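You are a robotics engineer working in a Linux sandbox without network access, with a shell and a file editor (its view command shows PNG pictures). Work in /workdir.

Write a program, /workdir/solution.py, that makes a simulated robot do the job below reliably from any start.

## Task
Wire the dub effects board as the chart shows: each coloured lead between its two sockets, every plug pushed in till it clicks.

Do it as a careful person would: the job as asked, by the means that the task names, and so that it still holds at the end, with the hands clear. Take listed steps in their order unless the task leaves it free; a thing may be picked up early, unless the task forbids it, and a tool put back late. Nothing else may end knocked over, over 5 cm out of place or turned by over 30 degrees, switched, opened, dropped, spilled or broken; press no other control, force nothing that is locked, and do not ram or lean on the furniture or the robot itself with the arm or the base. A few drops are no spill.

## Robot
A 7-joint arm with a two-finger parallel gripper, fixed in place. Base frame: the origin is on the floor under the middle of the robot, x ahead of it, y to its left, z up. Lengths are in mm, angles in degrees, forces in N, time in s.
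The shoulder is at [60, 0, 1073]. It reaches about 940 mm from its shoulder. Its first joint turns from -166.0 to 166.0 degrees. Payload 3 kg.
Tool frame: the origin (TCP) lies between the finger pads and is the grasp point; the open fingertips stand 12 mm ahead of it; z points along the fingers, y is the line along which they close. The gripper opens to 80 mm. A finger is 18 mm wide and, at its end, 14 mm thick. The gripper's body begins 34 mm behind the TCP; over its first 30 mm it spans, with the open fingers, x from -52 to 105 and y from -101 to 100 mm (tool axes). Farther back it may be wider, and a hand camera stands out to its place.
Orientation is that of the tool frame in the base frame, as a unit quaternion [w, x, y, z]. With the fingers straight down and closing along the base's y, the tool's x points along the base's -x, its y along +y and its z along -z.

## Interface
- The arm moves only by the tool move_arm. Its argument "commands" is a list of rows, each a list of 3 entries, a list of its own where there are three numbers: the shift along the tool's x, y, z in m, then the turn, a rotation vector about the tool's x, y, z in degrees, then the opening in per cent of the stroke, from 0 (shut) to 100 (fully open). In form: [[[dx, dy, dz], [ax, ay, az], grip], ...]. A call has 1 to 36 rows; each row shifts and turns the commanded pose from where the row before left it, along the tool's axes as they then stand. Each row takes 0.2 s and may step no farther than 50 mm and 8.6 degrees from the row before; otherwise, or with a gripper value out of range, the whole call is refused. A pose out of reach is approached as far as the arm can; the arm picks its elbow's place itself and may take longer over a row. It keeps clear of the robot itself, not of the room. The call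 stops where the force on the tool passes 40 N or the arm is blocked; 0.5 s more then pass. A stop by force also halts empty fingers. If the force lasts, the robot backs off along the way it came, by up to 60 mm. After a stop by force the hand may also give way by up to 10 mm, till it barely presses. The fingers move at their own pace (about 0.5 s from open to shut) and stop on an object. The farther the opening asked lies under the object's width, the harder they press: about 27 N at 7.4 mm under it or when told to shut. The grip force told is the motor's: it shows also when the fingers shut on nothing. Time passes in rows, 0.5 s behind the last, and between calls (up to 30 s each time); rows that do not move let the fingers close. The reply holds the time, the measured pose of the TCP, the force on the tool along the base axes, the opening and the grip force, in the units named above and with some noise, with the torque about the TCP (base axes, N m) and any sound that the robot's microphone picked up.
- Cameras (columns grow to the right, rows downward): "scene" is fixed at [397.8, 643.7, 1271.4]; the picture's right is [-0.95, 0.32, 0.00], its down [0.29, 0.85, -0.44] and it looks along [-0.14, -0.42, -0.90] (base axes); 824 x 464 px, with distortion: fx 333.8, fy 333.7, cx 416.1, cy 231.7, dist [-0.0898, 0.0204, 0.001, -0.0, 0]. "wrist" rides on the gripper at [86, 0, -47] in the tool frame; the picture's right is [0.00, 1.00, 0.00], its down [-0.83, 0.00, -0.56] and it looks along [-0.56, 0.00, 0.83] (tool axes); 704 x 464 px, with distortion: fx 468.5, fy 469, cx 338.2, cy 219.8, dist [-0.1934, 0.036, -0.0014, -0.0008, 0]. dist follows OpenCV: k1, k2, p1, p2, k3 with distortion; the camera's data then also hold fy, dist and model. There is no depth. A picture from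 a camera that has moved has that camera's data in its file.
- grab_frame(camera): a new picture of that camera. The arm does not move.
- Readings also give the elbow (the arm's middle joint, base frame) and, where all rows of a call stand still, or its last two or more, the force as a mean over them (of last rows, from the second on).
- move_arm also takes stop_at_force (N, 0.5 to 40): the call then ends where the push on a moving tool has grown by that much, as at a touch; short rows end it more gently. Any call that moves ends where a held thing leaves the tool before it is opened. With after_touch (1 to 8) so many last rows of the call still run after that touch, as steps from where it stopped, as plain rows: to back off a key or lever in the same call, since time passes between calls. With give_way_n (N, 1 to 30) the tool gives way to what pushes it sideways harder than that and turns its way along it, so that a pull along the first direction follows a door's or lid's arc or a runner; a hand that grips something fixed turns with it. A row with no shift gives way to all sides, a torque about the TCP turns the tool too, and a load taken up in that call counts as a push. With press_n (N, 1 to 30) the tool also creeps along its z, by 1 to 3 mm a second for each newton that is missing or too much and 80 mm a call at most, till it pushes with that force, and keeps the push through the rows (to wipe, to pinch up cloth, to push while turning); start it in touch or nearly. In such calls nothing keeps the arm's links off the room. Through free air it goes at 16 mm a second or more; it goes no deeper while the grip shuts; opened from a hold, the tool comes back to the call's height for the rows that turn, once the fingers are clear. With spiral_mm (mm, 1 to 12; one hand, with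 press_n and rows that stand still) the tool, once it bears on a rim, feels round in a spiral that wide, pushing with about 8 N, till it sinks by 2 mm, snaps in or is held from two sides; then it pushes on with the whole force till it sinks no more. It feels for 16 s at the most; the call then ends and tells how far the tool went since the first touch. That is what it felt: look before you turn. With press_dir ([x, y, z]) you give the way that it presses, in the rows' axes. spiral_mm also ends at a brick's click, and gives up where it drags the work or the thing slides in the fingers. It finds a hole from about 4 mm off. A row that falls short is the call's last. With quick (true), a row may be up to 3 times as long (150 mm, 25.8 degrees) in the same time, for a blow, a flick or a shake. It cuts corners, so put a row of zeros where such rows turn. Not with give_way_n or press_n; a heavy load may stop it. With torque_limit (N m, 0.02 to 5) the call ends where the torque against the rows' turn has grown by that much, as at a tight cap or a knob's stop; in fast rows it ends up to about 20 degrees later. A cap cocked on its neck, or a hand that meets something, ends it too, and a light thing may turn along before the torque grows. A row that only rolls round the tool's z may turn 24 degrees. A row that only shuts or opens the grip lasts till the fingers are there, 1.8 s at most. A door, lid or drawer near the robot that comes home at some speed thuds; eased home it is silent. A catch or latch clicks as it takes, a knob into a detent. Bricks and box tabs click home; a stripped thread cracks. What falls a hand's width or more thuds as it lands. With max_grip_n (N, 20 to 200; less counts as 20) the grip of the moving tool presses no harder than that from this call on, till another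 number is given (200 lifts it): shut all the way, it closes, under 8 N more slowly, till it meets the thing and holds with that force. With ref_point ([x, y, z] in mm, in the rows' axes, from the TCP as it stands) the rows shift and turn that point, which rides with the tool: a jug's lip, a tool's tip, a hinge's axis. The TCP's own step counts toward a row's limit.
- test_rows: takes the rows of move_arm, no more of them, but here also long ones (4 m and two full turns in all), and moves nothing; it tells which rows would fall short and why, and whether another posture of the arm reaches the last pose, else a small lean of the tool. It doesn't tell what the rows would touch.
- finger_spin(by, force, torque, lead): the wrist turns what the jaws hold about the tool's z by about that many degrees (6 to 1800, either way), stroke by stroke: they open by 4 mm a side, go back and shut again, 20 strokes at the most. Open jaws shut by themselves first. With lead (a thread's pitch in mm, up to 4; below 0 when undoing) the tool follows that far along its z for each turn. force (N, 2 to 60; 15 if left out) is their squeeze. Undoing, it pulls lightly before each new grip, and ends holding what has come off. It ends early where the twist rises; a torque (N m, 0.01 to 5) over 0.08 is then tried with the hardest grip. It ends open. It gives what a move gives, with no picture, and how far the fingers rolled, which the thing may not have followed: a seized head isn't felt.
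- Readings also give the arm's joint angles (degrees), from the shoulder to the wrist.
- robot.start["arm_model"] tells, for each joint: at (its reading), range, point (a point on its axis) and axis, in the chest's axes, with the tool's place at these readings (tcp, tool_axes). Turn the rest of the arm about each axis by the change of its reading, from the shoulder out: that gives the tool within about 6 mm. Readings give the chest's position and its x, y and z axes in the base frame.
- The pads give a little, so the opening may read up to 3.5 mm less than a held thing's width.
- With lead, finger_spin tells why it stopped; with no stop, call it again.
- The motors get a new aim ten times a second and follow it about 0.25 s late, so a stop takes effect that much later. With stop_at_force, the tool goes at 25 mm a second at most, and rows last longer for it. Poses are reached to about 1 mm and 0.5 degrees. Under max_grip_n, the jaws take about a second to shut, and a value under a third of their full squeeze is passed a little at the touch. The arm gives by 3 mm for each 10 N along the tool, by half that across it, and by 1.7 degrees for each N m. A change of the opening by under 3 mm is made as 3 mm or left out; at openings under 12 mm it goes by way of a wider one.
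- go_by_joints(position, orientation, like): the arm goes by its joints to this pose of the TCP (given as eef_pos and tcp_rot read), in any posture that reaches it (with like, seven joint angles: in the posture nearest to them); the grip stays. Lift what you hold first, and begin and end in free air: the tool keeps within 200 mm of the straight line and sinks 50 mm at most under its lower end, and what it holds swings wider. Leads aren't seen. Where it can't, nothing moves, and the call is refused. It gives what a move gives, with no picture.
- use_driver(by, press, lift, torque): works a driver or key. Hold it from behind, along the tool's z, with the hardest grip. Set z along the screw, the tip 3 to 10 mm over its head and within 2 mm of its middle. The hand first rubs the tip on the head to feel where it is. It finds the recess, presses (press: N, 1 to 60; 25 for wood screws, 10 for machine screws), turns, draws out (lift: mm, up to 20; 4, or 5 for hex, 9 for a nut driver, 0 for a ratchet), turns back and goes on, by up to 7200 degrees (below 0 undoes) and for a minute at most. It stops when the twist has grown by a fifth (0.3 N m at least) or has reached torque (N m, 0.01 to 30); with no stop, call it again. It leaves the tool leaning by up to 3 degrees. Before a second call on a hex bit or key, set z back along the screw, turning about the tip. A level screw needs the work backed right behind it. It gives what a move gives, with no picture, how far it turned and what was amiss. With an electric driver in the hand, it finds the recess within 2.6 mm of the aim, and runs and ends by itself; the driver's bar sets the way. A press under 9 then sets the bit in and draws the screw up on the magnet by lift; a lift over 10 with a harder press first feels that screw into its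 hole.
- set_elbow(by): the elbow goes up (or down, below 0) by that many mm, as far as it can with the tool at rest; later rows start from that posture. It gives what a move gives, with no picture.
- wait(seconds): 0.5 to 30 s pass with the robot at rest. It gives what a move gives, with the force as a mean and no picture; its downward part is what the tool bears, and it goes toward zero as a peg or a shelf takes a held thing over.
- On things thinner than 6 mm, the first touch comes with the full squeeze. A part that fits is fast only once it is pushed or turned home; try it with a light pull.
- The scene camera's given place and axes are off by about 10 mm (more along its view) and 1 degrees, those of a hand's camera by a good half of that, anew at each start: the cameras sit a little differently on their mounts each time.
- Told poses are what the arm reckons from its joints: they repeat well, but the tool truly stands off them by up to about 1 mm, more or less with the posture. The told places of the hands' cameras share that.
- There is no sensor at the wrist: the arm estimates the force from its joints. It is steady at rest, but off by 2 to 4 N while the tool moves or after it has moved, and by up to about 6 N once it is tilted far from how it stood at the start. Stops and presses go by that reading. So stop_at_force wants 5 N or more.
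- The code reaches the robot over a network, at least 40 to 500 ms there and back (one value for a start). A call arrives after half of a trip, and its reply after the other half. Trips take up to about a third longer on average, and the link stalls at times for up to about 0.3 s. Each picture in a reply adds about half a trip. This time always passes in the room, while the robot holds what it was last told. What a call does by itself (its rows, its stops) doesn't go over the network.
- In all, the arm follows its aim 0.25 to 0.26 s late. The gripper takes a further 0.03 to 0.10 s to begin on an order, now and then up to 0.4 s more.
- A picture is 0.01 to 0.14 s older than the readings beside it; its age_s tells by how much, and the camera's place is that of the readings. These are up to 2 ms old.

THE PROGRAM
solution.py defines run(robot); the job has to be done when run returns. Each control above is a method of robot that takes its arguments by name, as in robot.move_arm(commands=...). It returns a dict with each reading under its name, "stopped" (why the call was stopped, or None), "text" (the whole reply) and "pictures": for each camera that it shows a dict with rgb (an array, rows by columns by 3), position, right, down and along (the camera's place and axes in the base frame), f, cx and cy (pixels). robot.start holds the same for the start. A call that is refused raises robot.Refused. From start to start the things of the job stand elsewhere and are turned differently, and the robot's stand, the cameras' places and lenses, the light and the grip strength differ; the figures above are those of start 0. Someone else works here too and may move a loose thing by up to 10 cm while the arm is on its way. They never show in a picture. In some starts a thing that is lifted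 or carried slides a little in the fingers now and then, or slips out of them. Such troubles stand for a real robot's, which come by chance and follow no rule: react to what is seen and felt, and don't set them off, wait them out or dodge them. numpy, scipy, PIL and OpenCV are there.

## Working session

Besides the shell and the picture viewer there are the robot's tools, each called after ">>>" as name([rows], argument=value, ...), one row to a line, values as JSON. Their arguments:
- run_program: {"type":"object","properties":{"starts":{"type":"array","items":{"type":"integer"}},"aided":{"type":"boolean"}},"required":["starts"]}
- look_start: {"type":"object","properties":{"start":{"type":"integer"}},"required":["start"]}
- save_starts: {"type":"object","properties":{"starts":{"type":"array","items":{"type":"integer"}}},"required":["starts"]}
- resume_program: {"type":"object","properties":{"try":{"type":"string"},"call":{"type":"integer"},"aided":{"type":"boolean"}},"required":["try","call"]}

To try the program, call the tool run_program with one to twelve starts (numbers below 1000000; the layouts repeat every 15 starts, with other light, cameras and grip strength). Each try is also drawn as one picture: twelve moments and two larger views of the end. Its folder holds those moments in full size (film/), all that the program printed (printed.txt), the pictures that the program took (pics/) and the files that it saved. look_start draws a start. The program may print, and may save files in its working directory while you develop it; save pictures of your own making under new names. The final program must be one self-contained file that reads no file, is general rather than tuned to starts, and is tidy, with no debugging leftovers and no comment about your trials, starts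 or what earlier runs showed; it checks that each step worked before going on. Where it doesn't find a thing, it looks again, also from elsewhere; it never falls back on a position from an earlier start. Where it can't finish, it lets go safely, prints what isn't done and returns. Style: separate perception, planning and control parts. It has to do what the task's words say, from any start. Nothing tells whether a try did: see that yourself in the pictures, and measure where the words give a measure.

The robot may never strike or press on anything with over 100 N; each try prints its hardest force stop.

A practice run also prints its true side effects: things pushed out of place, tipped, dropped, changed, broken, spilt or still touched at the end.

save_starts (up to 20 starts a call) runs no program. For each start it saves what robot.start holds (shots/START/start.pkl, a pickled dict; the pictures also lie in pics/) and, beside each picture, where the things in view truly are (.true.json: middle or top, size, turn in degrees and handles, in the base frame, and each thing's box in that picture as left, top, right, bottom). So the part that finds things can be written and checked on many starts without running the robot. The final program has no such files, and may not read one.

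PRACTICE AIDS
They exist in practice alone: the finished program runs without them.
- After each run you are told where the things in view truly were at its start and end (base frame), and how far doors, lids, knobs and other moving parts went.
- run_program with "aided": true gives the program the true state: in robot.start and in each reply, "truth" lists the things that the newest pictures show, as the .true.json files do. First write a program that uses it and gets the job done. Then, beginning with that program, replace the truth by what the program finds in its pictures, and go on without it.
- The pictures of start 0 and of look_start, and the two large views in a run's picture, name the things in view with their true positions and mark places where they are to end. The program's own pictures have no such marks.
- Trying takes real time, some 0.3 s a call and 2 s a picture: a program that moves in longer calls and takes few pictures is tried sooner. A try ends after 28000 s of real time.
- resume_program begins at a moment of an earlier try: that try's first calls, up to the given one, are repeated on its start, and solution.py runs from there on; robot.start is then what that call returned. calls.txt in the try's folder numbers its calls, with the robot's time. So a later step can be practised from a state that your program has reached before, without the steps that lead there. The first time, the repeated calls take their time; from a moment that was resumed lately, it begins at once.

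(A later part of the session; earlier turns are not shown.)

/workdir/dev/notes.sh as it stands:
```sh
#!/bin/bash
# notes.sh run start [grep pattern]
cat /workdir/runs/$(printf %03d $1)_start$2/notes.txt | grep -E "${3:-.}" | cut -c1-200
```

>>> run_program(starts=[0,1,2,3], aided=true)

```text
start 0: the program ran to its end; ended at 1174 s after 634 calls; force stops 3, the hardest at 40 N; side effects: none; picture: runs/014_start0/film.png
truly, at the start (base frame, mm): green patch lead middle [153.0, 749.0, 733.0]; green plug middle [38.0, 724.0, 737.0], turned -68.0 degrees; green plug middle [53.0, 687.0, 737.0], turned -68.0 degrees; white patch lead middle [246.0, 746.0, 733.0]; white plug middle [143.0, 688.0, 737.0], turned -51.0 degrees; white plug middle [168.0, 657.0, 737.0], turned -51.0 degrees; red patch lead middle [309.0, 645.0, 733.0]; red plug middle [207.0, 616.0, 737.0], turned -80.0 degrees; red plug middle [213.0, 577.0, 737.0], turned -80.0 degrees; blue patch lead middle [596.0, 309.0, 733.0]; blue plug middle [508.0, 231.0, 737.0], turned -37.0 degrees; blue plug middle [539.0, 206.0, 737.0], turned -38.0 degrees; yellow patch lead middle [659.0, 202.0, 733.0]; yellow plug middle [558.0, 143.0, 737.0], turned -50.0 degrees; yellow plug middle [583.0, 112.0, 737.0], turned -50.0 degrees
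truly, at the end (base frame, mm): green patch lead middle [383.0, 468.0, 833.0]; green plug middle [451.0, 386.0, 780.0], turned 2.0 degrees; green plug middle [421.0, 529.0, 779.0], turned 31.0 degrees; white patch lead middle [578.0, 351.0, 813.0]; white plug middle [540.0, 410.0, 779.0], turned 90.0 degrees; white plug middle [516.0, 321.0, 783.0], turned -146.0 degrees; red patch lead middle [285.0, 487.0, 822.0]; red plug middle [321.0, 516.0, 780.0], turned 31.0 degrees; red plug middle [358.0, 479.0, 779.0], turned 60.0 degrees; blue patch lead middle [531.0, 399.0, 803.0]; blue plug middle [500.0, 450.0, 779.0], turned -151.0 degrees; blue plug middle [488.0, 349.0, 779.0], turned -149.0 degrees; yellow patch lead middle [338.0, 525.0, 863.0]; yellow plug middle [386.0, 451.0, 779.0], turned 1.0 degrees; yellow plug middle [382.0, 569.0, 779.0], turned 29.0 degrees
blue lead: the plug sits badly in the fingers; going on from there
red lead: the fingers don't hold just a plug's barrel; going on from there
red lead: the fingers don't hold just a plug's barrel; going on from there
yellow lead: the fingers don't hold just a plug's barrel; going on from there
yellow lead: the fingers don't hold just a plug's barrel; going on from there
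All five leads are wired.

start 1: the program ran to its end; ended at 1310 s after 651 calls; force stops 3, the hardest at 40 N; side effects: none; picture: runs/014_start1/film.png
truly, at the start (base frame, mm): green patch lead middle [182.0, 783.0, 733.0]; green plug middle [134.0, 676.0, 737.0], turned -14.0 degrees; green plug middle [173.0, 666.0, 737.0], turned -14.0 degrees; white patch lead middle [307.0, 697.0, 733.0]; white plug middle [229.0, 610.0, 737.0], turned -32.0 degrees; white plug middle [262.0, 589.0, 737.0], turned -32.0 degrees; red patch lead middle [315.0, 562.0, 733.0]; red plug middle [219.0, 495.0, 737.0], turned -45.0 degrees; red plug middle [247.0, 467.0, 737.0], turned -45.0 degrees; blue patch lead middle [698.0, 254.0, 733.0]; blue plug middle [597.0, 195.0, 737.0], turned -50.0 degrees; blue plug middle [622.0, 164.0, 737.0], turned -50.0 degrees; yellow patch lead middle [830.0, 135.0, 733.0]; yellow plug middle [715.0, 111.0, 737.0], turned -68.0 degrees; yellow plug middle [730.0, 74.0, 737.0], turned -68.0 degrees
truly, at the end (base frame, mm): green patch lead middle [507.0, 364.0, 858.0]; green plug middle [486.0, 280.0, 780.0], turned 0.0 degrees; green plug middle [457.0, 423.0, 779.0], turned -88.0 degrees; white patch lead middle [613.0, 246.0, 831.0]; white plug middle [551.0, 215.0, 780.0], turned -116.0 degrees; white plug middle [576.0, 304.0, 779.0], turned -91.0 degrees; red patch lead middle [377.0, 438.0, 806.0]; red plug middle [356.0, 410.0, 779.0], turned 30.0 degrees; red plug middle [393.0, 374.0, 779.0], turned 93.0 degrees; blue patch lead middle [572.0, 292.0, 807.0]; blue plug middle [536.0, 344.0, 780.0], turned 180.0 degrees; blue plug middle [523.0, 243.0, 779.0], turned -149.0 degrees; yellow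 patch lead middle [373.0, 419.0, 860.0]; yellow plug middle [421.0, 345.0, 779.0], turned 0.0 degrees; yellow plug middle [417.0, 462.0, 779.0], turned 30.0 degrees; patch chart middle [665.0, 554.0, 863.0], turned -41.0 degrees
red lead: something is in the fingers' way; going on from there
red lead: something is in the fingers' way; going on from there
red lead: something is in the fingers' way; going on from there
red lead: something is in the fingers' way; going on from there
red lead: something is in the fingers' way; going on from there
red lead: something is in the fingers' way; going on from there
green lead: the plug sits badly in the fingers; going on from there
All five leads are wired.

start 2: the program ran to its end; ended at 1404 s after 630 calls; force stops 2, the hardest at 40 N; side effects: none; picture: runs/014_start2/film.png
truly, at the start (base frame, mm): green patch lead middle [262.0, 743.0, 733.0]; green plug middle [145.0, 736.0, 737.0], turned -77.0 degrees; green plug middle [155.0, 697.0, 737.0], turned -77.0 degrees; white patch lead middle [262.0, 575.0, 736.0]; white plug middle [149.0, 547.0, 737.0], turned -67.0 degrees; white plug middle [162.0, 515.0, 737.0], turned -67.0 degrees; red patch lead middle [316.0, 542.0, 736.0]; red plug middle [238.0, 481.0, 737.0], turned -63.0 degrees; red plug middle [257.0, 443.0, 737.0], turned -61.0 degrees; blue patch lead middle [665.0, 143.0, 733.0]; blue plug middle [551.0, 117.0, 737.0], turned -67.0 degrees; blue plug middle [567.0, 80.0, 737.0], turned -67.0 degrees; yellow patch lead middle [813.0, 191.0, 733.0]; yellow plug middle [721.0, 119.0, 737.0], turned -42.0 degrees; yellow plug middle [751.0, 92.0, 737.0], turned -42.0 degrees
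truly, at the end (base frame, mm): green patch lead middle [449.0, 358.0, 849.0]; green plug middle [486.0, 280.0, 780.0], turned 1.0 degrees; green plug middle [457.0, 423.0, 779.0], turned 31.0 degrees; white patch lead middle [220.0, 485.0, 738.0]; white plug middle [139.0, 564.0, 739.0], turned 38.0 degrees; white plug middle [122.0, 544.0, 738.0], turned 66.0 degrees; red patch lead middle [332.0, 362.0, 829.0]; red plug middle [356.0, 410.0, 780.0], turned 61.0 degrees; red plug middle [393.0, 373.0, 779.0], turned 59.0 degrees; blue patch lead middle [580.0, 286.0, 830.0]; blue plug middle [523.0, 243.0, 779.0], turned -119.0 degrees; blue plug middle [536.0, 344.0, 779.0], turned -62.0 degrees; yellow patch lead middle [371.0, 420.0, 860.0]; yellow plug middle [421.0, 345.0, 779.0], turned 1.0 degrees; yellow plug middle [417.0, 462.0, 780.0], turned 29.0 degrees
white lead: something is in the fingers' way; going on from there
white lead: something is in the fingers' way; going on from there
white lead: something is in the fingers' way; going on from there
white lead: something is in the fingers' way; going on from there
white lead: something is in the fingers' way; going on from there
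white lead: something is in the fingers' way; going on from there
white lead: something is in the fingers' way; going on from there
white lead: something is in the fingers' way; going on from there
white lead: something is in the fingers' way; going on from there
white lead: something is in the fingers' way; going on from there
white lead: something is in the fingers' way; going on from there
white lead: something is in the fingers' way; going on from there
white lead: something is in the fingers' way; going on from there
white lead: something is in the fingers' way; going on from there
white lead: something is in the fingers' way; going on from there
white lead: something is in the fingers' way; going on from there
white lead: something is in the fingers' way; going on from there
white lead: something is in the fingers' way; going on from there
CAPPED

start 3: the program ran to its end; ended at 1317 s after 699 calls; force stops 5, the hardest at 40 N; side effects: none; picture: runs/014_start3/film.png
truly, at the start (base frame, mm): green patch lead middle [121.0, 745.0, 733.0]; green plug middle [64.0, 643.0, 737.0], turned -19.0 degrees; green plug middle [102.0, 630.0, 737.0], turned -19.0 degrees; white patch lead middle [242.0, 632.0, 733.0]; white plug middle [146.0, 565.0, 737.0], turned -45.0 degrees; white plug middle [174.0, 537.0, 737.0], turned -45.0 degrees; red patch lead middle [375.0, 609.0, 733.0]; red plug middle [276.0, 546.0, 737.0], turned -47.0 degrees; red plug middle [304.0, 516.0, 737.0], turned -47.0 degrees; blue patch lead middle [716.0, 232.0, 733.0]; blue plug middle [619.0, 165.0, 737.0], turned -45.0 degrees; blue plug middle [647.0, 137.0, 737.0], turned -45.0 degrees; yellow patch lead middle [746.0, 49.0, 733.0]; yellow plug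 middle [629.0, 36.0, 737.0], turned -74.0 degrees; yellow plug middle [640.0, -2.0, 737.0], turned -74.0 degrees
truly, at the end (base frame, mm): green patch lead middle [490.0, 356.0, 866.0]; green plug middle [457.0, 423.0, 780.0], turned 31.0 degrees; green plug middle [486.0, 280.0, 780.0], turned 180.0 degrees; white patch lead middle [616.0, 248.0, 818.0]; white plug middle [576.0, 304.0, 779.0], turned 120.0 degrees; white plug middle [552.0, 215.0, 780.0], turned -146.0 degrees; red patch lead middle [341.0, 431.0, 848.0]; red plug middle [393.0, 373.0, 779.0], turned 0.0 degrees; red plug middle [357.0, 410.0, 779.0], turned 29.0 degrees; blue patch lead middle [575.0, 291.0, 808.0]; blue plug middle [536.0, 344.0, 779.0], turned -179.0 degrees; blue plug middle [523.0, 243.0, 779.0], turned -119.0 degrees; yellow patch lead middle [661.0, 216.0, 735.0]; yellow plug middle [623.0, 108.0, 737.0], turned -14.0 degrees; yellow plug middle [594.0, 126.0, 738.0], turned -43.0 degrees
green lead: the fingers don't hold just a plug's barrel; going on from there
yellow lead: the fingers don't hold just a plug's barrel; going on from there
yellow lead: something is in the fingers' way; going on from there
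yellow lead: something is in the fingers' way; going on from there
yellow lead: something is in the fingers' way; going on from there
yellow lead: something is in the fingers' way; going on from there
yellow lead: something is in the fingers' way; going on from there
yellow lead: something is in the fingers' way; going on from there
yellow lead: something is in the fingers' way; going on from there
yellow lead: something is in the fingers' way; going on from there
yellow lead: something is in the fingers' way; going on from there
yellow lead: something is in the fingers' way; going on from there
yellow lead: something is in the fingers' way; going on from there
yellow lead: something is in the fingers' way; going on from there
yellow lead: something is in the fingers' way; going on from there
yellow lead: something is in the fingers' way; going on from there
yellow lead: something is in the fingers' way; going on from there
yellow lead: something is in the fingers' way; going on from there
yellow lead: something is in the fingers' way; going on from there
yellow lead: something is in the fingers' way; going on from there
yellow lead: something is in the fingers' way; going on from there
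yellow lead: something is in the fingers' way; going on from there
yellow lead: something is in the fingers' way; going on from there
yellow lead: something is in the fingers' way; going on from there
yellow lead: something is in the fingers' way; going on from there
Not done: the yellow lead
```

```bash
cd /workdir && dev/notes.sh 14 0
```

```text
[11] find_board [404.37222226296956, 432.3133745244766, 769.8423738962409] -44.93557335906023 [-9.896574855791085, 0.6491408311411802, 4.797073889184521, -0.013085476156064837, 0.006253111924711659, 0
[19] find_leads red(-232,-27,-32) yellow(314,-90,-32) green(-425,-61,-32) white(-365,6,-32) blue(215,-62,-32)
[23] look_round blue (215,-62,-32) ['(216,-69,-31)h-83d1s0.99', '(256,-64,-32)h-83d1s0.98'] T:(216,-69,-33)t90 (255,-65,-33)t90
[25] plug_again (256,-65,-32)h-83d1s0.99 T:(216,-69,-33)t90 (255,-65,-33)t90
[27] plug_again (255,-65,-32)h-83d0s0.88 T:(216,-69,-33)t90 (255,-65,-33)t90
[29]    ! move_arm stopped in row 5: the force on the tool passed its limit at 40 N (the   t46 at(254,-52,-28) F(0,0,2) gap21.6 q(41,36,-14,127,23,20,-45)
[31] pick open22 cost0.5 yaw-83 dz1.0 t49 at(253,-52,12) F(0,1,-1) gap13.6 q(43,30,-17,129,20,24,-43)
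[34] held_plug sw88 reach51.3 grip(0.1,3.6) tip[51.4  0.   5.2] sc0.95 n2 T:sw90 reach51.2 grip(0.0,4.6) tip[51.2  0.2  4.7]
[36] held_plug sw89 reach51.2 grip(0.0,4.3) tip[51.2 -0.3  5.1] sc1.02 n3 T:sw90 reach50.9 grip(0.0,4.5) tip[50.9 -0.2  4.5]
[40] swing_upright t69 at(204,-35,58) F(1,0,-1) gap14.1 q(57,29,-32,122,46,50,37)
[43] held_plug sw6 reach50.7 grip(-6.2,6.3) tip[-1.  -0.5 56.8] sc1.34 n2 T:sw5 reach50.6 grip(-4.8,6.1) tip[-0.1 -0.  56.5]
[46] lay_out t83 at(117,0,140) F(0,0,1) gap14.1 q(75,17,-36,126,15,41,74)
[50] held_plug sw6 reach50.6 grip(-6.4,6.4) tip[-0.9 -0.6 56.7] sc1.28 n2 T:sw7 reach50.0 grip(-5.4,6.4) tip[ 0.9 -0.6 56. ]
[55] feed_pin ECHO IN yaw-180 t96 at(111,1,49) F(0,1,2) gap14.1 q(72,29,-30,126,16,29,76)
[62]    ! move_arm  snap t103 at(111,0,26) F(1,-1,12) gap14.1 q(72,32,-29,126,20,26,74)
[63] push_home ECHO IN True t104 at(111,0,26) F(0,1,6) gap14.1 q(72,32,-29,126,20,26,74)
[68] height_in_socket ECHO IN 0.5
[72] look_round blue (290,0,345) ['(311,30,-29)h29d12s1.00'] T:(312,31,-29)t77 (118,0,9)t1
[74] plug_again (310,30,-29)h30d12s0.99 T:(312,31,-29)t77 (118,0,9)t1
[76] plug_again (306,28,-29)h30d13s0.93 T:(312,31,-29)t77 (118,0,9)t1
[80] pick open29 cost0.0 yaw30 dz-0.0 t137 at(295,22,16) F(1,0,-1) gap13.6 q(21,37,2,111,-2,32,-141)
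[83] held_plug sw89 reach55.0 grip(-0.0,7.6) tip[54.9  0.7  9. ] sc1.12 n2 T:sw90 reach55.4 grip(0.0,8.6) tip[55.4  0.2  8.4]
[87] swing_upright t157 at(206,-35,65) F(1,1,0) gap13.6 q(65,31,-41,122,51,54,34)
[90] held_plug sw1 reach64.5 grip(-9.4,5.9) tip[-8.2 -1.3 70.4] sc1.33 n2 T:sw1 reach65.1 grip(-9.9,5.8) tip[-9.  -0.2 71. ]
[90] SETBACK stand_upright the plug sits badly in the fingers t159 at(206,-35,89) F(0,0,0) gap13.4 q(68,29,-44,122,48,56,36)
[93]    ! move_arm stopped in row 3: the force on the tool changed by as much as was aske  t167 at(235,70,31) F(0,0,2) gap13.4 q(57,44,-29,104,31,41,-35)
[95] put_down t170 at(235,70,91) F(0,0,1) gap45.3 q(59,37,-32,105,27,45,-32)
[97] recover t177 at(236,70,210) F(0,1,-1) gap45.3 q(30,21,-1,104,0,55,-16)
[101] look_round blue (235,70,-40) ['(245,139,-31)h35d4s1.00'] T:(245,140,-32)t85 (118,0,9)t0
[103] plug_again (245,140,-32)h36d4s0.93 T:(245,140,-32)t85 (118,0,9)t0
[105] plug_again (244,139,-32)h36d3s1.00 T:(245,140,-32)t85 (118,0,9)t0
[109] pick open35 cost3.8 yaw52 dz-0.0 t197 at(231,130,15) F(1,0,-2) gap13.6 q(20,50,14,88,-15,44,-148)
[112] held_plug sw88 reach54.7 grip(-0.0,7.2) tip[54.7 -0.5  9. ] sc1.29 n2 T:sw86 reach56.2 grip(0.0,5.4) tip[56.1  0.2  9.2]
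[117] swing_upright t219 at(206,-35,64) F(0,0,-1) gap13.9 q(60,29,-36,122,48,52,36)
[120] held_plug sw3 reach58.7 grip(-7.2,6.0) tip[-4.3 -0.4 64.7] sc1.26 n2 T:sw1 reach56.9 grip(-4.0,5.8) tip[-3.  -0.5 62.7]
[124] held_plug sw4 reach58.1 grip(-7.5,6.2) tip[-3.7  0.6 64.2] sc1.03 n2 T:sw4 reach56.8 grip(-4.1,6.0) tip[-0.4  0.7 62.7]
[129] feed_pin SEND yaw-180 t237 at(48,80,55) F(5,0,3) gap13.9 q(82,41,-36,108,29,41,74)
[138]    ! move_arm  snap t247 at(51,81,32) F(-1,-1,13) gap13.9 q(79,44,-34,107,31,39,74)
[139] push_home SEND True t248 at(51,80,32) F(1,1,6) gap13.9 q(79,44,-34,107,31,39,74)
[144] height_in_socket SEND 1.5
[144] wire blue ======== t261 at(51,79,210) F(1,0,0) gap24.0 q(47,19,0,107,-4,54,94)
[148] look_round red (-232,-27,-32) ['(-269,-10,-32)h-125d-0s1.00', '(-236,-34,-31)h-123d-4s1.00'] T:(-269,-9,-33)t90 (-238,-33,-33)t90
[150] plug_again (-269,-10,-32)h-125d-1s1.00 T:(-269,-9,-33)t90 (-238,-33,-33)t90
[152] plug_again (-269,-10,-32)h-125d0s0.97 T:(-269,-9,-33)t90 (-238,-33,-33)t90
[154]    ! move_arm stopped in row 5: the force on the tool changed by as much as was aske  t280 at(-262,0,-28) F(0,0,2) gap29.0 q(66,46,9,104,-12,32,74)
[156] pick open29 cost0.0 yaw-125 dz1.0 t283 at(-262,0,13) F(0,1,-1) gap13.6 q(66,41,10,106,-12,35,73)
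[159] held_plug sw89 reach51.5 grip(0.0,4.5) tip[51.6 -0.3  5.1] sc1.40 n2 T:sw90 reach51.2 grip(0.0,4.1) tip[51.2 -0.6  4.2]
[160]    ! move_arm stopped in row 4: the held thing left the tool; the commanded pose is  thud t288 at(-260,-3,80) F(0,2,-1) gap0.0 q(63,32,13,110,-14,38,62)
[160] SETBACK stand_upright/swing_upright the fingers don't hold just a plug's barrel t288 at(-260,-3,80) F(0,2,-1) gap0.0 q(63,32,13,110,-14,38,62)
[162] recover t295 at(-259,-3,210) F(0,1,-1) gap24.0 q(61,20,16,108,-9,52,59)
[166] look_round red (-260,-3,80) ['(-279,-30,-32)h-112d0s1.00', '(-231,-41,-32)h-109d-0s0.99'] T:(-279,-29,-32)t90 (-231,-41,-32)t90
[168] plug_again (-279,-30,-32)h-111d-0s1.00 T:(-279,-29,-32)t90 (-231,-41,-32)t90
[170] plug_again (-279,-30,-32)h-112d0s0.95 T:(-279,-29,-32)t90 (-231,-41,-32)t90
[173]    ! move_arm stopped in row 1: the force on the tool passed its limit at 40 N (the   t313 at(-274,-18,-27) F(2,0,2) gap24.4 q(65,45,12,106,-16,31,64)
[173] SETBACK pick_up/pick the fingers don't hold just a plug's barrel t313 at(-274,-18,-27) F(2,0,2) gap24.4 q(65,45,12,106,-16,31,64)
[176]    ! move_arm stopped in row 9: the force on the tool changed by as much as was aske  t324 at(-260,71,-24) F(1,1,1) gap13.6 q(66,53,8,88,-10,40,78)
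[178] put_down t327 at(-260,70,36) F(-1,0,0) gap44.7 q(65,46,9,90,-9,44,78)
[179] recover t334 at(-261,71,210) F(0,1,0) gap44.7 q(64,32,11,88,-6,61,76)
[183] look_round red (-260,70,-40) ['(-231,16,-31)h-118d3s1.00', '(-272,57,-32)h-134d-0s1.00'] T:(-272,57,-32)t90 (-231,17,-32)t87
[185] plug_again (-272,57,-32)h-134d-1s1.00 T:(-272,57,-32)t90 (-231,17,-32)t87
[187] plug_again (-272,57,-32)h-134d1s0.97 T:(-272,57,-32)t90 (-231,17,-32)t87
[191] pick open29 cost0.0 yaw-134 dz1.7 t354 at(-263,66,11) F(1,1,0) gap13.6 q(65,49,9,90,-10,42,78)
[194] held_plug sw90 reach52.4 grip(0.0,5.3) tip[52.4 -0.2  5.7] sc1.18 n2 T:sw90 reach52.3 grip(0.0,5.7) tip[52.3 -0.3  5.6]
[198] swing_upright t372 at(-205,-36,60) F(1,-1,-2) gap13.9 q(46,37,34,110,-44,59,-29)
[201] held_plug sw3 reach54.8 grip(-6.4,6.0) tip[-3.6  0.2 60.8] sc1.39 n2 T:sw3 reach55.8 grip(-7.4,6.1) tip[-4.5 -0.5 61.8]
[204] lay_out t386 at(-118,0,140) F(0,0,1) gap13.9 q(22,23,42,120,-23,44,-56)
[208] held_plug sw3 reach55.2 grip(-6.7,6.1) tip[-3.5  0.5 61.2] sc1.27 n2 T:sw3 reach55.5 grip(-6.4,6.0) tip[-3.9  0.4 61.4]
[213] feed_pin SAMPLER OUT yaw0 t399 at(-111,1,53) F(0,0,2) gap13.9 q(26,34,35,121,-29,34,-54)
[219]    ! move_arm  snap t405 at(-111,1,33) F(1,0,10) gap13.9 q(27,36,33,120,-31,32,-53)
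[220] push_home SAMPLER OUT True t406 at(-111,1,33) F(2,2,4) gap13.9 q(27,36,33,120,-31,32,-53)
[225] height_in_socket SAMPLER OUT 1.0
[229] look_round red (-290,30,345) ['(-324,0,-17)h130d-8s0.98'] T:(-119,1,10)t1 (-324,1,-18)t99
[231] plug_again (-324,0,-17)h130d-8s1.00 T:(-119,1,10)t1 (-324,1,-18)t99
[233] plug_again (-324,0,-17)h130d-8s0.95 T:(-119,1,10)t1 (-324,1,-18)t99
[237] pick open29 cost1.9 yaw130 dz2.9 t444 at(-316,-10,23) F(0,1,-1) gap13.6 q(58,44,24,102,-26,36,-169)
[240] held_plug sw86 reach48.3 grip(0.1,3.8) tip[48.3  0.2  6.9] sc1.16 n2 T:sw87 reach48.9 grip(0.1,4.2) tip[48.9  0.6  6.6]
[244] swing_upright t462 at(-202,-36,54) F(1,1,-2) gap14.1 q(91,32,-15,113,-12,47,-50)
[247] held_plug sw4 reach48.4 grip(-4.3,6.0) tip[-0.6  0.  54.3] sc0.89 n2 T:sw8 reach49.2 grip(-5.1,6.4) tip[ 1.9 -0.3 55.1]
[249] held_plug sw9 reach48.5 grip(-6.1,6.7) tip[ 1.6  0.6 54.6] sc1.03 n3 T:sw8 reach48.4 grip(-5.0,6.4) tip[ 1.9 -0.4 54.3]
[253] held_plug sw10 reach48.5 grip(-6.2,6.8) tip[ 2.3  0.4 54.5] sc1.23 n2 T:sw10 reach49.0 grip(-4.8,6.6) tip[ 4.1  0.2 54.8]
[258] feed_pin FILTER IN yaw0 t483 at(-59,1,47) F(0,1,1) gap14.1 q(64,27,-8,124,28,30,-102)
[267]    ! move_arm  snap t493 at(-61,1,24) F(-1,-1,13) gap14.1 q(64,30,-7,123,30,28,-104)
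[268] push_home FILTER IN True t494 at(-61,1,24) F(1,4,5) gap14.1 q(64,30,-7,123,30,28,-104)
[272] height_in_socket FILTER IN 1.5
[272] wire red ======== t505 at(-60,0,210) F(0,1,1) gap24.2 q(65,8,-10,123,16,48,-90)
[276] look_round white (-365,6,-32) ['(-319,-1,-33)h-96d4s1.00', '(-365,-1,-33)h-96d-2s1.00'] T:(-366,-4,-32)t90 (-320,-3,-33)t90
[278] plug_again (-319,-1,-33)h-94d4s0.95 T:(-366,-4,-32)t90 (-320,-3,-33)t90
[280] plug_again (-319,-1,-32)h-95d8s0.73 T:(-366,-4,-32)t90 (-320,-3,-33)t90
[284] pick open29 cost0.0 yaw-95 dz0.8 t528 at(-318,11,12) F(1,0,1) gap13.6 q(89,46,-11,95,12,40,32)
[287] held_plug sw92 reach52.0 grip(0.0,6.8) tip[52.1  0.2  5.4] sc0.85 n2 T:sw90 reach53.4 grip(0.0,4.6) tip[53.4 -0.4  4.8]
[289] held_plug sw87 reach53.3 grip(0.1,4.1) tip[53.3  0.1  7.2] sc0.89 n3 T:sw90 reach53.6 grip(0.0,4.7) tip[53.6 -0.3  4.8]
[293] swing_upright t549 at(-204,-35,59) F(0,0,-1) gap14.1 q(78,31,-1,112,-22,50,-43)
[296] held_plug sw4 reach52.9 grip(-5.5,6.1) tip[-2.1  0.5 58.9] sc0.87 n2 T:sw3 reach53.0 grip(-5.3,6.0) tip[-2.4 -0.1 58.9]
[298] held_plug sw4 reach52.0 grip(-5.7,6.1) tip[-1.9  0.4 58. ] sc0.97 n3 T:sw3 reach52.0 grip(-4.1,5.9) tip[-1.3  0.3 57.8]
[302] lay_out t574 at(158,1,139) F(1,1,1) gap14.1 q(50,15,-15,125,6,40,75)
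[306] held_plug sw4 reach52.3 grip(-5.7,6.1) tip[-1.9 -0.5 58.3] sc1.24 n2 T:sw5 reach52.0 grip(-5.4,6.2) tip[-0.4  0.2 58. ]
[311] feed_pin ECHO OUT yaw-180 t586 at(152,0,49) F(2,1,1) gap14.1 q(51,26,-14,126,6,28,78)
[318]    ! move_arm  snap t593 at(152,1,28) F(-2,-1,13) gap14.1 q(50,29,-13,125,6,26,78)
[319] push_home ECHO OUT True t594 at(152,0,28) F(3,2,4) gap14.1 q(50,29,-13,126,6,25,78)
[323] height_in_socket ECHO OUT 3.5
[327] look_round white (323,0,345) ['(310,50,-26)h-35d-15s0.94'] T:(310,51,-29)t77 (158,0,9)t1
[329] plug_again (309,52,-26)h-18d-15s0.94 T:(310,51,-29)t77 (158,0,9)t1
[331] plug_again (309,51,-24)h-20d-14s0.82 T:(310,51,-29)t77 (158,0,9)t1
[335] pick open29 cost0.0 yaw-20 dz-0.0 t624 at(297,55,15) F(0,2,-2) gap13.9 q(32,42,-7,103,-7,36,-84)
[338] held_plug sw69 reach50.7 grip(1.5,1.7) tip[48.9 -0.1 19.7] sc0.83 n2 T:sw68 reach50.8 grip(1.8,1.3) tip[48.9 -0.5 20.3]
[340] held_plug sw69 reach50.8 grip(1.6,1.3) tip[49.1 -0.3 19.2] sc0.89 n3 T:sw68 reach51.3 grip(1.8,1.3) tip[49.4 -0.4 20.5]
[344] swing_upright t644 at(204,-36,55) F(1,1,-1) gap14.1 q(52,28,-27,123,44,48,37)
[347] held_plug sw3 reach47.5 grip(-2.2,5.8) tip[ 0.5 -0.7 53.3] sc1.13 n2 T:sw4 reach46.4 grip(-2.1,5.8) tip[ 1.  -0.  52.2]
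[351] held_plug sw5 reach47.1 grip(-1.9,5.8) tip[ 1.8 -0.8 52.8] sc1.36 n2 T:sw4 reach47.0 grip(-1.3,5.8) tip[ 1.8  0.3 52.7]
[356] feed_pin RETURN yaw-180 t662 at(110,80,45) F(1,0,0) gap14.1 q(68,40,-28,108,22,38,73)
[363]    ! move_arm  snap t668 at(110,81,23) F(0,-1,13) gap14.1 q(67,42,-27,107,22,36,73)
[364] push_home RETURN True t669 at(110,81,23) F(1,2,6) gap14.1 q(67,42,-27,107,22,36,73)
[369] height_in_socket RETURN 1.0
[369] wire white ======== t682 at(111,79,210) F(0,1,1) gap24.0 q(44,19,-3,106,-4,54,89)
[373] look_round green (-425,-61,-32) ['(-428,-68,-32)h-113d-0s0.97', '(-465,-53,-32)h-113d-0s0.96'] T:(-465,-52,-33)t90 (-429,-68,-33)t90
[375] plug_again (-428,-68,-32)h-113d-1s1.00 T:(-465,-52,-33)t90 (-429,-68,-33)t90
[377] plug_again (-428,-68,-32)h-113d1s0.84 T:(-465,-52,-33)t90 (-429,-68,-33)t90
[381] pick open22 cost0.5 yaw-113 dz1.1 t703 at(-423,-55,11) F(0,0,0) gap13.9 q(75,50,17,91,-19,42,78)
[384] held_plug sw101 reach50.8 grip(0.4,7.5) tip[50.2 -0.3 -2.6] sc1.13 n2 T:sw102 reach51.2 grip(0.4,7.7) tip[50.5 -0.1 -2.9]
[389] swing_upright t723 at(-204,-36,60) F(1,1,-1) gap13.9 q(43,37,36,110,-46,60,-29)
[392] held_plug sw5 reach53.8 grip(-8.3,6.4) tip[-4.   0.1 60. ] sc1.28 n2 T:sw3 reach54.5 grip(-7.2,6.1) tip[-4.1  0.2 60.5]
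[395] lay_out t738 at(-55,79,139) F(0,0,1) gap13.9 q(19,34,41,106,-28,51,-62)
[399] held_plug sw5 reach54.3 grip(-8.3,6.4) tip[-3.8  0.1 60.5] sc1.17 n2 T:sw5 reach53.2 grip(-7.5,6.4) tip[-2.5  0.5 59.4]
[404] feed_pin CH 2 yaw0 t750 at(-48,81,52) F(0,0,1) gap13.9 q(20,43,37,106,-31,41,-63)
[412]    ! move_arm  snap t758 at(-48,81,30) F(-1,0,16) gap13.9 q(21,46,35,105,-32,39,-62)
[413] push_home CH 2 True t759 at(-48,81,30) F(2,4,5) gap13.9 q(21,45,35,106,-32,39,-62)
[418] height_in_socket CH 2 0.0
[422] look_round green (-290,48,345) ['(-239,-12,-31)h-126d4s0.99'] T:(-238,-11,-32)t86 (-57,80,9)t0
[424] plug_again (-239,-11,-31)h-125d4s1.00 T:(-238,-11,-32)t86 (-57,80,9)t0
[426] plug_again (-239,-11,-31)h-126d4s0.91 T:(-238,-11,-32)t86 (-57,80,9)t0
[430] pick open29 cost0.0 yaw-126 dz0.6 t794 at(-231,-1,12) F(1,1,-1) gap13.4 q(79,38,-6,110,6,32,60)
[433] held_plug sw85 reach51.7 grip(0.2,3.1) tip[51.8 -0.2  7.3] sc1.19 n2 T:sw87 reach52.2 grip(0.1,3.7) tip[52.2  0.2  6.2]
[437] swing_upright t812 at(-203,-36,56) F(2,0,-1) gap14.1 q(61,32,16,111,-33,53,-36)
[440] held_plug sw4 reach51.3 grip(-5.5,6.1) tip[-1.8  0.4 57.3] sc1.11 n2 T:sw4 reach51.7 grip(-5.4,6.1) tip[-1.8  0.4 57.6]
[444] held_plug sw5 reach51.1 grip(-6.1,6.2) tip[-2.   0.3 57.2] sc1.38 n2 T:sw4 reach51.2 grip(-5.2,6.1) tip[-1.7  0.2 57.2]
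[449] feed_pin SIREN OUT yaw0 t830 at(72,1,49) F(0,2,0) gap14.1 q(29,26,14,127,-2,29,-92)
[461]    ! move_arm  snap t846 at(72,0,27) F(0,0,16) gap14.1 q(30,28,13,127,-1,24,-93)
[462] push_home SIREN OUT True t847 at(72,0,28) F(3,3,4) gap14.1 q(30,28,12,127,-1,24,-93)
[466] height_in_socket SIREN OUT 1.5
[466] wire green ======== t857 at(71,-2,210) F(1,0,-1) gap24.2 q(27,6,16,125,4,49,-95)
[470] look_round yellow (314,-90,-32) ['(313,-97,-32)h-95d-0s0.93', '(353,-101,-32)h-95d0s0.93'] T:(313,-96,-32)t90 (353,-101,-33)t90
[472] plug_again (313,-97,-32)h-96d-0s0.99 T:(313,-96,-32)t90 (353,-101,-33)t90
[474] plug_again (313,-96,-32)h-96d1s0.99 T:(313,-96,-32)t90 (353,-101,-33)t90
[477]    ! move_arm stopped in row 1: the force on the tool passed its limit at 40 N (the   t877 at(315,-82,-27) F(1,1,0) gap16.7 q(16,34,0,128,0,18,-22)
[477] SETBACK pick_up/pick the fingers don't hold just a plug's barrel t877 at(315,-82,-27) F(1,1,0) gap16.7 q(16,34,0,128,0,18,-22)
[480]    ! move_arm stopped in row 3: the force on the tool changed by as much as was aske  t887 at(236,-9,31) F(1,0,0) gap13.6 q(22,29,4,123,-3,28,-16)
[481]    ! move_arm  thud t888 at(236,-9,32) F(1,0,0) gap44.7 q(23,29,4,123,-4,28,-16)
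[482] put_down t889 at(235,-10,91) F(2,1,-2) gap44.7 q(22,22,5,124,-3,35,-16)
[483] recover t895 at(234,-9,210) F(0,1,-1) gap44.7 q(21,9,6,121,-1,50,-17)
[487] look_round yellow (235,-10,-40) ['(235,-39,-31)h-94d1s0.99', '(323,-32,-31)h-76d-4s0.96'] T:(235,-38,-32)t90 (322,-32,-32)t90
[489] plug_again (323,-32,-31)h-74d-3s0.99 T:(235,-38,-32)t90 (322,-32,-32)t90
[491] plug_again (323,-32,-32)h-74d-2s0.95 T:(235,-38,-32)t90 (322,-32,-32)t90
[495] pick open29 cost0.0 yaw-74 dz1.1 t913 at(320,-21,11) F(1,0,0) gap13.6 q(17,34,2,118,-2,28,-40)
[497]    ! move_arm stopped in row 2: the held thing left the tool; the commanded pose is   t915 at(320,-20,37) F(1,0,0) gap0.0 q(17,31,2,118,-2,31,-40)
[497] SETBACK pick_up/measure_grip the fingers don't hold just a plug's barrel t915 at(320,-20,37) F(1,0,0) gap0.0 q(17,31,2,118,-2,31,-40)
[499] recover t924 at(320,-21,210) F(2,1,-2) gap24.0 q(16,13,4,116,-1,51,-41)
[503] look_round yellow (320,-20,37) ['(236,-39,-32)h-98d0s0.99', '(315,-39,-32)h-84d0s0.97'] T:(235,-39,-32)t90 (314,-39,-32)t90
[505] plug_again (314,-39,-32)h-84d0s0.97 T:(235,-39,-32)t90 (314,-39,-32)t90
[507] plug_again (314,-38,-33)h-83d-1s0.97 T:(235,-39,-32)t90 (314,-39,-32)t90
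[511] pick open29 cost0.0 yaw-83 dz1.3 t943 at(312,-25,12) F(1,0,-3) gap13.6 q(18,33,1,119,-2,28,-31)
[514] held_plug sw89 reach52.4 grip(0.0,4.8) tip[52.4 -0.1  5.4] sc1.15 n2 T:sw90 reach52.3 grip(0.0,4.8) tip[52.3 -0.4  5. ]
[518] swing_upright t960 at(204,-35,60) F(0,0,0) gap14.1 q(33,24,-8,124,32,44,45)
[521] held_plug sw5 reach51.7 grip(-5.8,6.2) tip[-1.5 -0.7 57.7] sc1.16 n2 T:sw4 reach50.8 grip(-4.3,6.0) tip[-0.7  0.1 56.7]
[525] lay_out t982 at(-112,81,138) F(0,1,0) gap14.1 q(56,29,5,103,-3,48,-72)
[529] held_plug sw6 reach51.6 grip(-5.6,6.3) tip[-0.1  0.1 57.6] sc1.29 n2 T:sw5 reach51.7 grip(-4.6,6.1) tip[ 0.3 -0.  57.6]
[534] feed_pin CH 1 yaw0 t995 at(-106,80,49) F(0,3,0) gap14.1 q(52,37,7,105,3,36,-79)
[542]    ! move_arm  snap t1002 at(-107,80,27) F(-2,-2,15) gap14.1 q(52,40,7,104,2,34,-79)
[543] push_home CH 1 True t1003 at(-107,80,27) F(3,3,6) gap14.1 q(52,40,7,104,2,34,-79)
[547] height_in_socket CH 1 1.5
[551] look_round yellow (-290,78,345) ['(-313,14,-31)h-136d1s1.00'] T:(-313,15,-32)t90 (-113,80,9)t1
[553] plug_again (-314,15,-32)h-136d-1s1.00 T:(-313,15,-32)t90 (-113,80,9)t1
[555] plug_again (-313,15,-33)h-136d-2s0.93 T:(-313,15,-32)t90 (-113,80,9)t1
[559] pick open29 cost0.0 yaw-136 dz1.6 t1037 at(-304,24,12) F(2,1,-2) gap13.6 q(83,46,-6,94,7,40,74)
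[562] held_plug sw90 reach52.6 grip(0.0,5.8) tip[52.6 -0.2  5.5] sc1.10 n2 T:sw90 reach52.0 grip(0.0,4.6) tip[52.   0.3  5. ]
[566] swing_upright t1056 at(-204,-36,60) F(1,-1,-2) gap13.9 q(58,33,19,111,-34,54,-35)
[569] held_plug sw3 reach54.8 grip(-6.5,6.1) tip[-3.6  0.6 60.7] sc1.18 n2 T:sw3 reach56.1 grip(-6.7,6.1) tip[-3.6  0.  62.1]
[573] held_plug sw5 reach55.0 grip(-6.8,6.3) tip[-2.   0.2 61.1] sc1.40 n2 T:sw5 reach55.3 grip(-6.2,6.3) tip[-1.2 -0.2 61.3]
[578] feed_pin FILTER OUT yaw0 t1074 at(-19,1,53) F(0,1,2) gap13.9 q(32,26,20,126,-7,28,-79)
[586]    ! move_arm  snap t1082 at(-19,1,31) F(0,-1,14) gap13.9 q(33,30,19,125,-9,26,-78)
[587] push_home FILTER OUT True t1082 at(-19,1,31) F(2,2,4) gap13.9 q(33,30,19,126,-9,26,-78)
[592] height_in_socket FILTER OUT 1.0
[592] wire yellow ======== t1094 at(-18,0,210) F(0,1,-1) gap24.0 q(51,7,1,124,7,49,-88)
[598] height_in_socket FILTER OUT 5.0
[598] height_in_socket ECHO OUT 4.5
[598] inspect 10 {} [('yellow', 'FILTER OUT'), ('white', 'ECHO OUT')] (66,0,10) (-57,80,9) (112,80,9) (158,0,9) (-118,0,10) (-66,0,9) (55,80,9) (118,0,9) (-26,0,9) (-112,81,9)
[606] make_sure t1115 at(57,-48,163) F(1,0,1) gap79.6 q(45,3,0,140,16,34,-73)
[614] height_in_socket ECHO OUT 5.5
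[618] grip_standing t1142 at(158,0,34) F(0,0,2) gap13.9 q(53,29,-17,124,16,29,69)
[618] grip_in t1142 at(158,0,34) F(0,0,2) gap13.9 q(53,29,-17,124,16,29,69)
[627] push_home ECHO OUT False t1159 at(159,0,30) F(4,2,4) gap13.9 q(54,30,-17,125,18,28,68)
[629]    ! move_arm stopped in row 5: the force on the tool changed by as much as was aske  t1163 at(157,-3,63) F(-1,1,-4) gap23.8 q(55,25,-19,126,15,32,70)
[631]    ! move_arm stopped in row 1: the force on the tool changed by as much as was aske  t1164 at(157,-3,64) F(0,0,-4) gap23.8 q(55,25,-19,126,15,32,70)
[633] height_in_socket ECHO OUT None
[633] make_sure t1173 at(157,-4,212) F(0,0,-1) gap24.0 q(50,7,-16,124,2,49,49)
[634] END t1174 at(157,-4,257) F(0,1,-1) gap24.0 q(50,4,-15,121,1,55,50) cpu81
```

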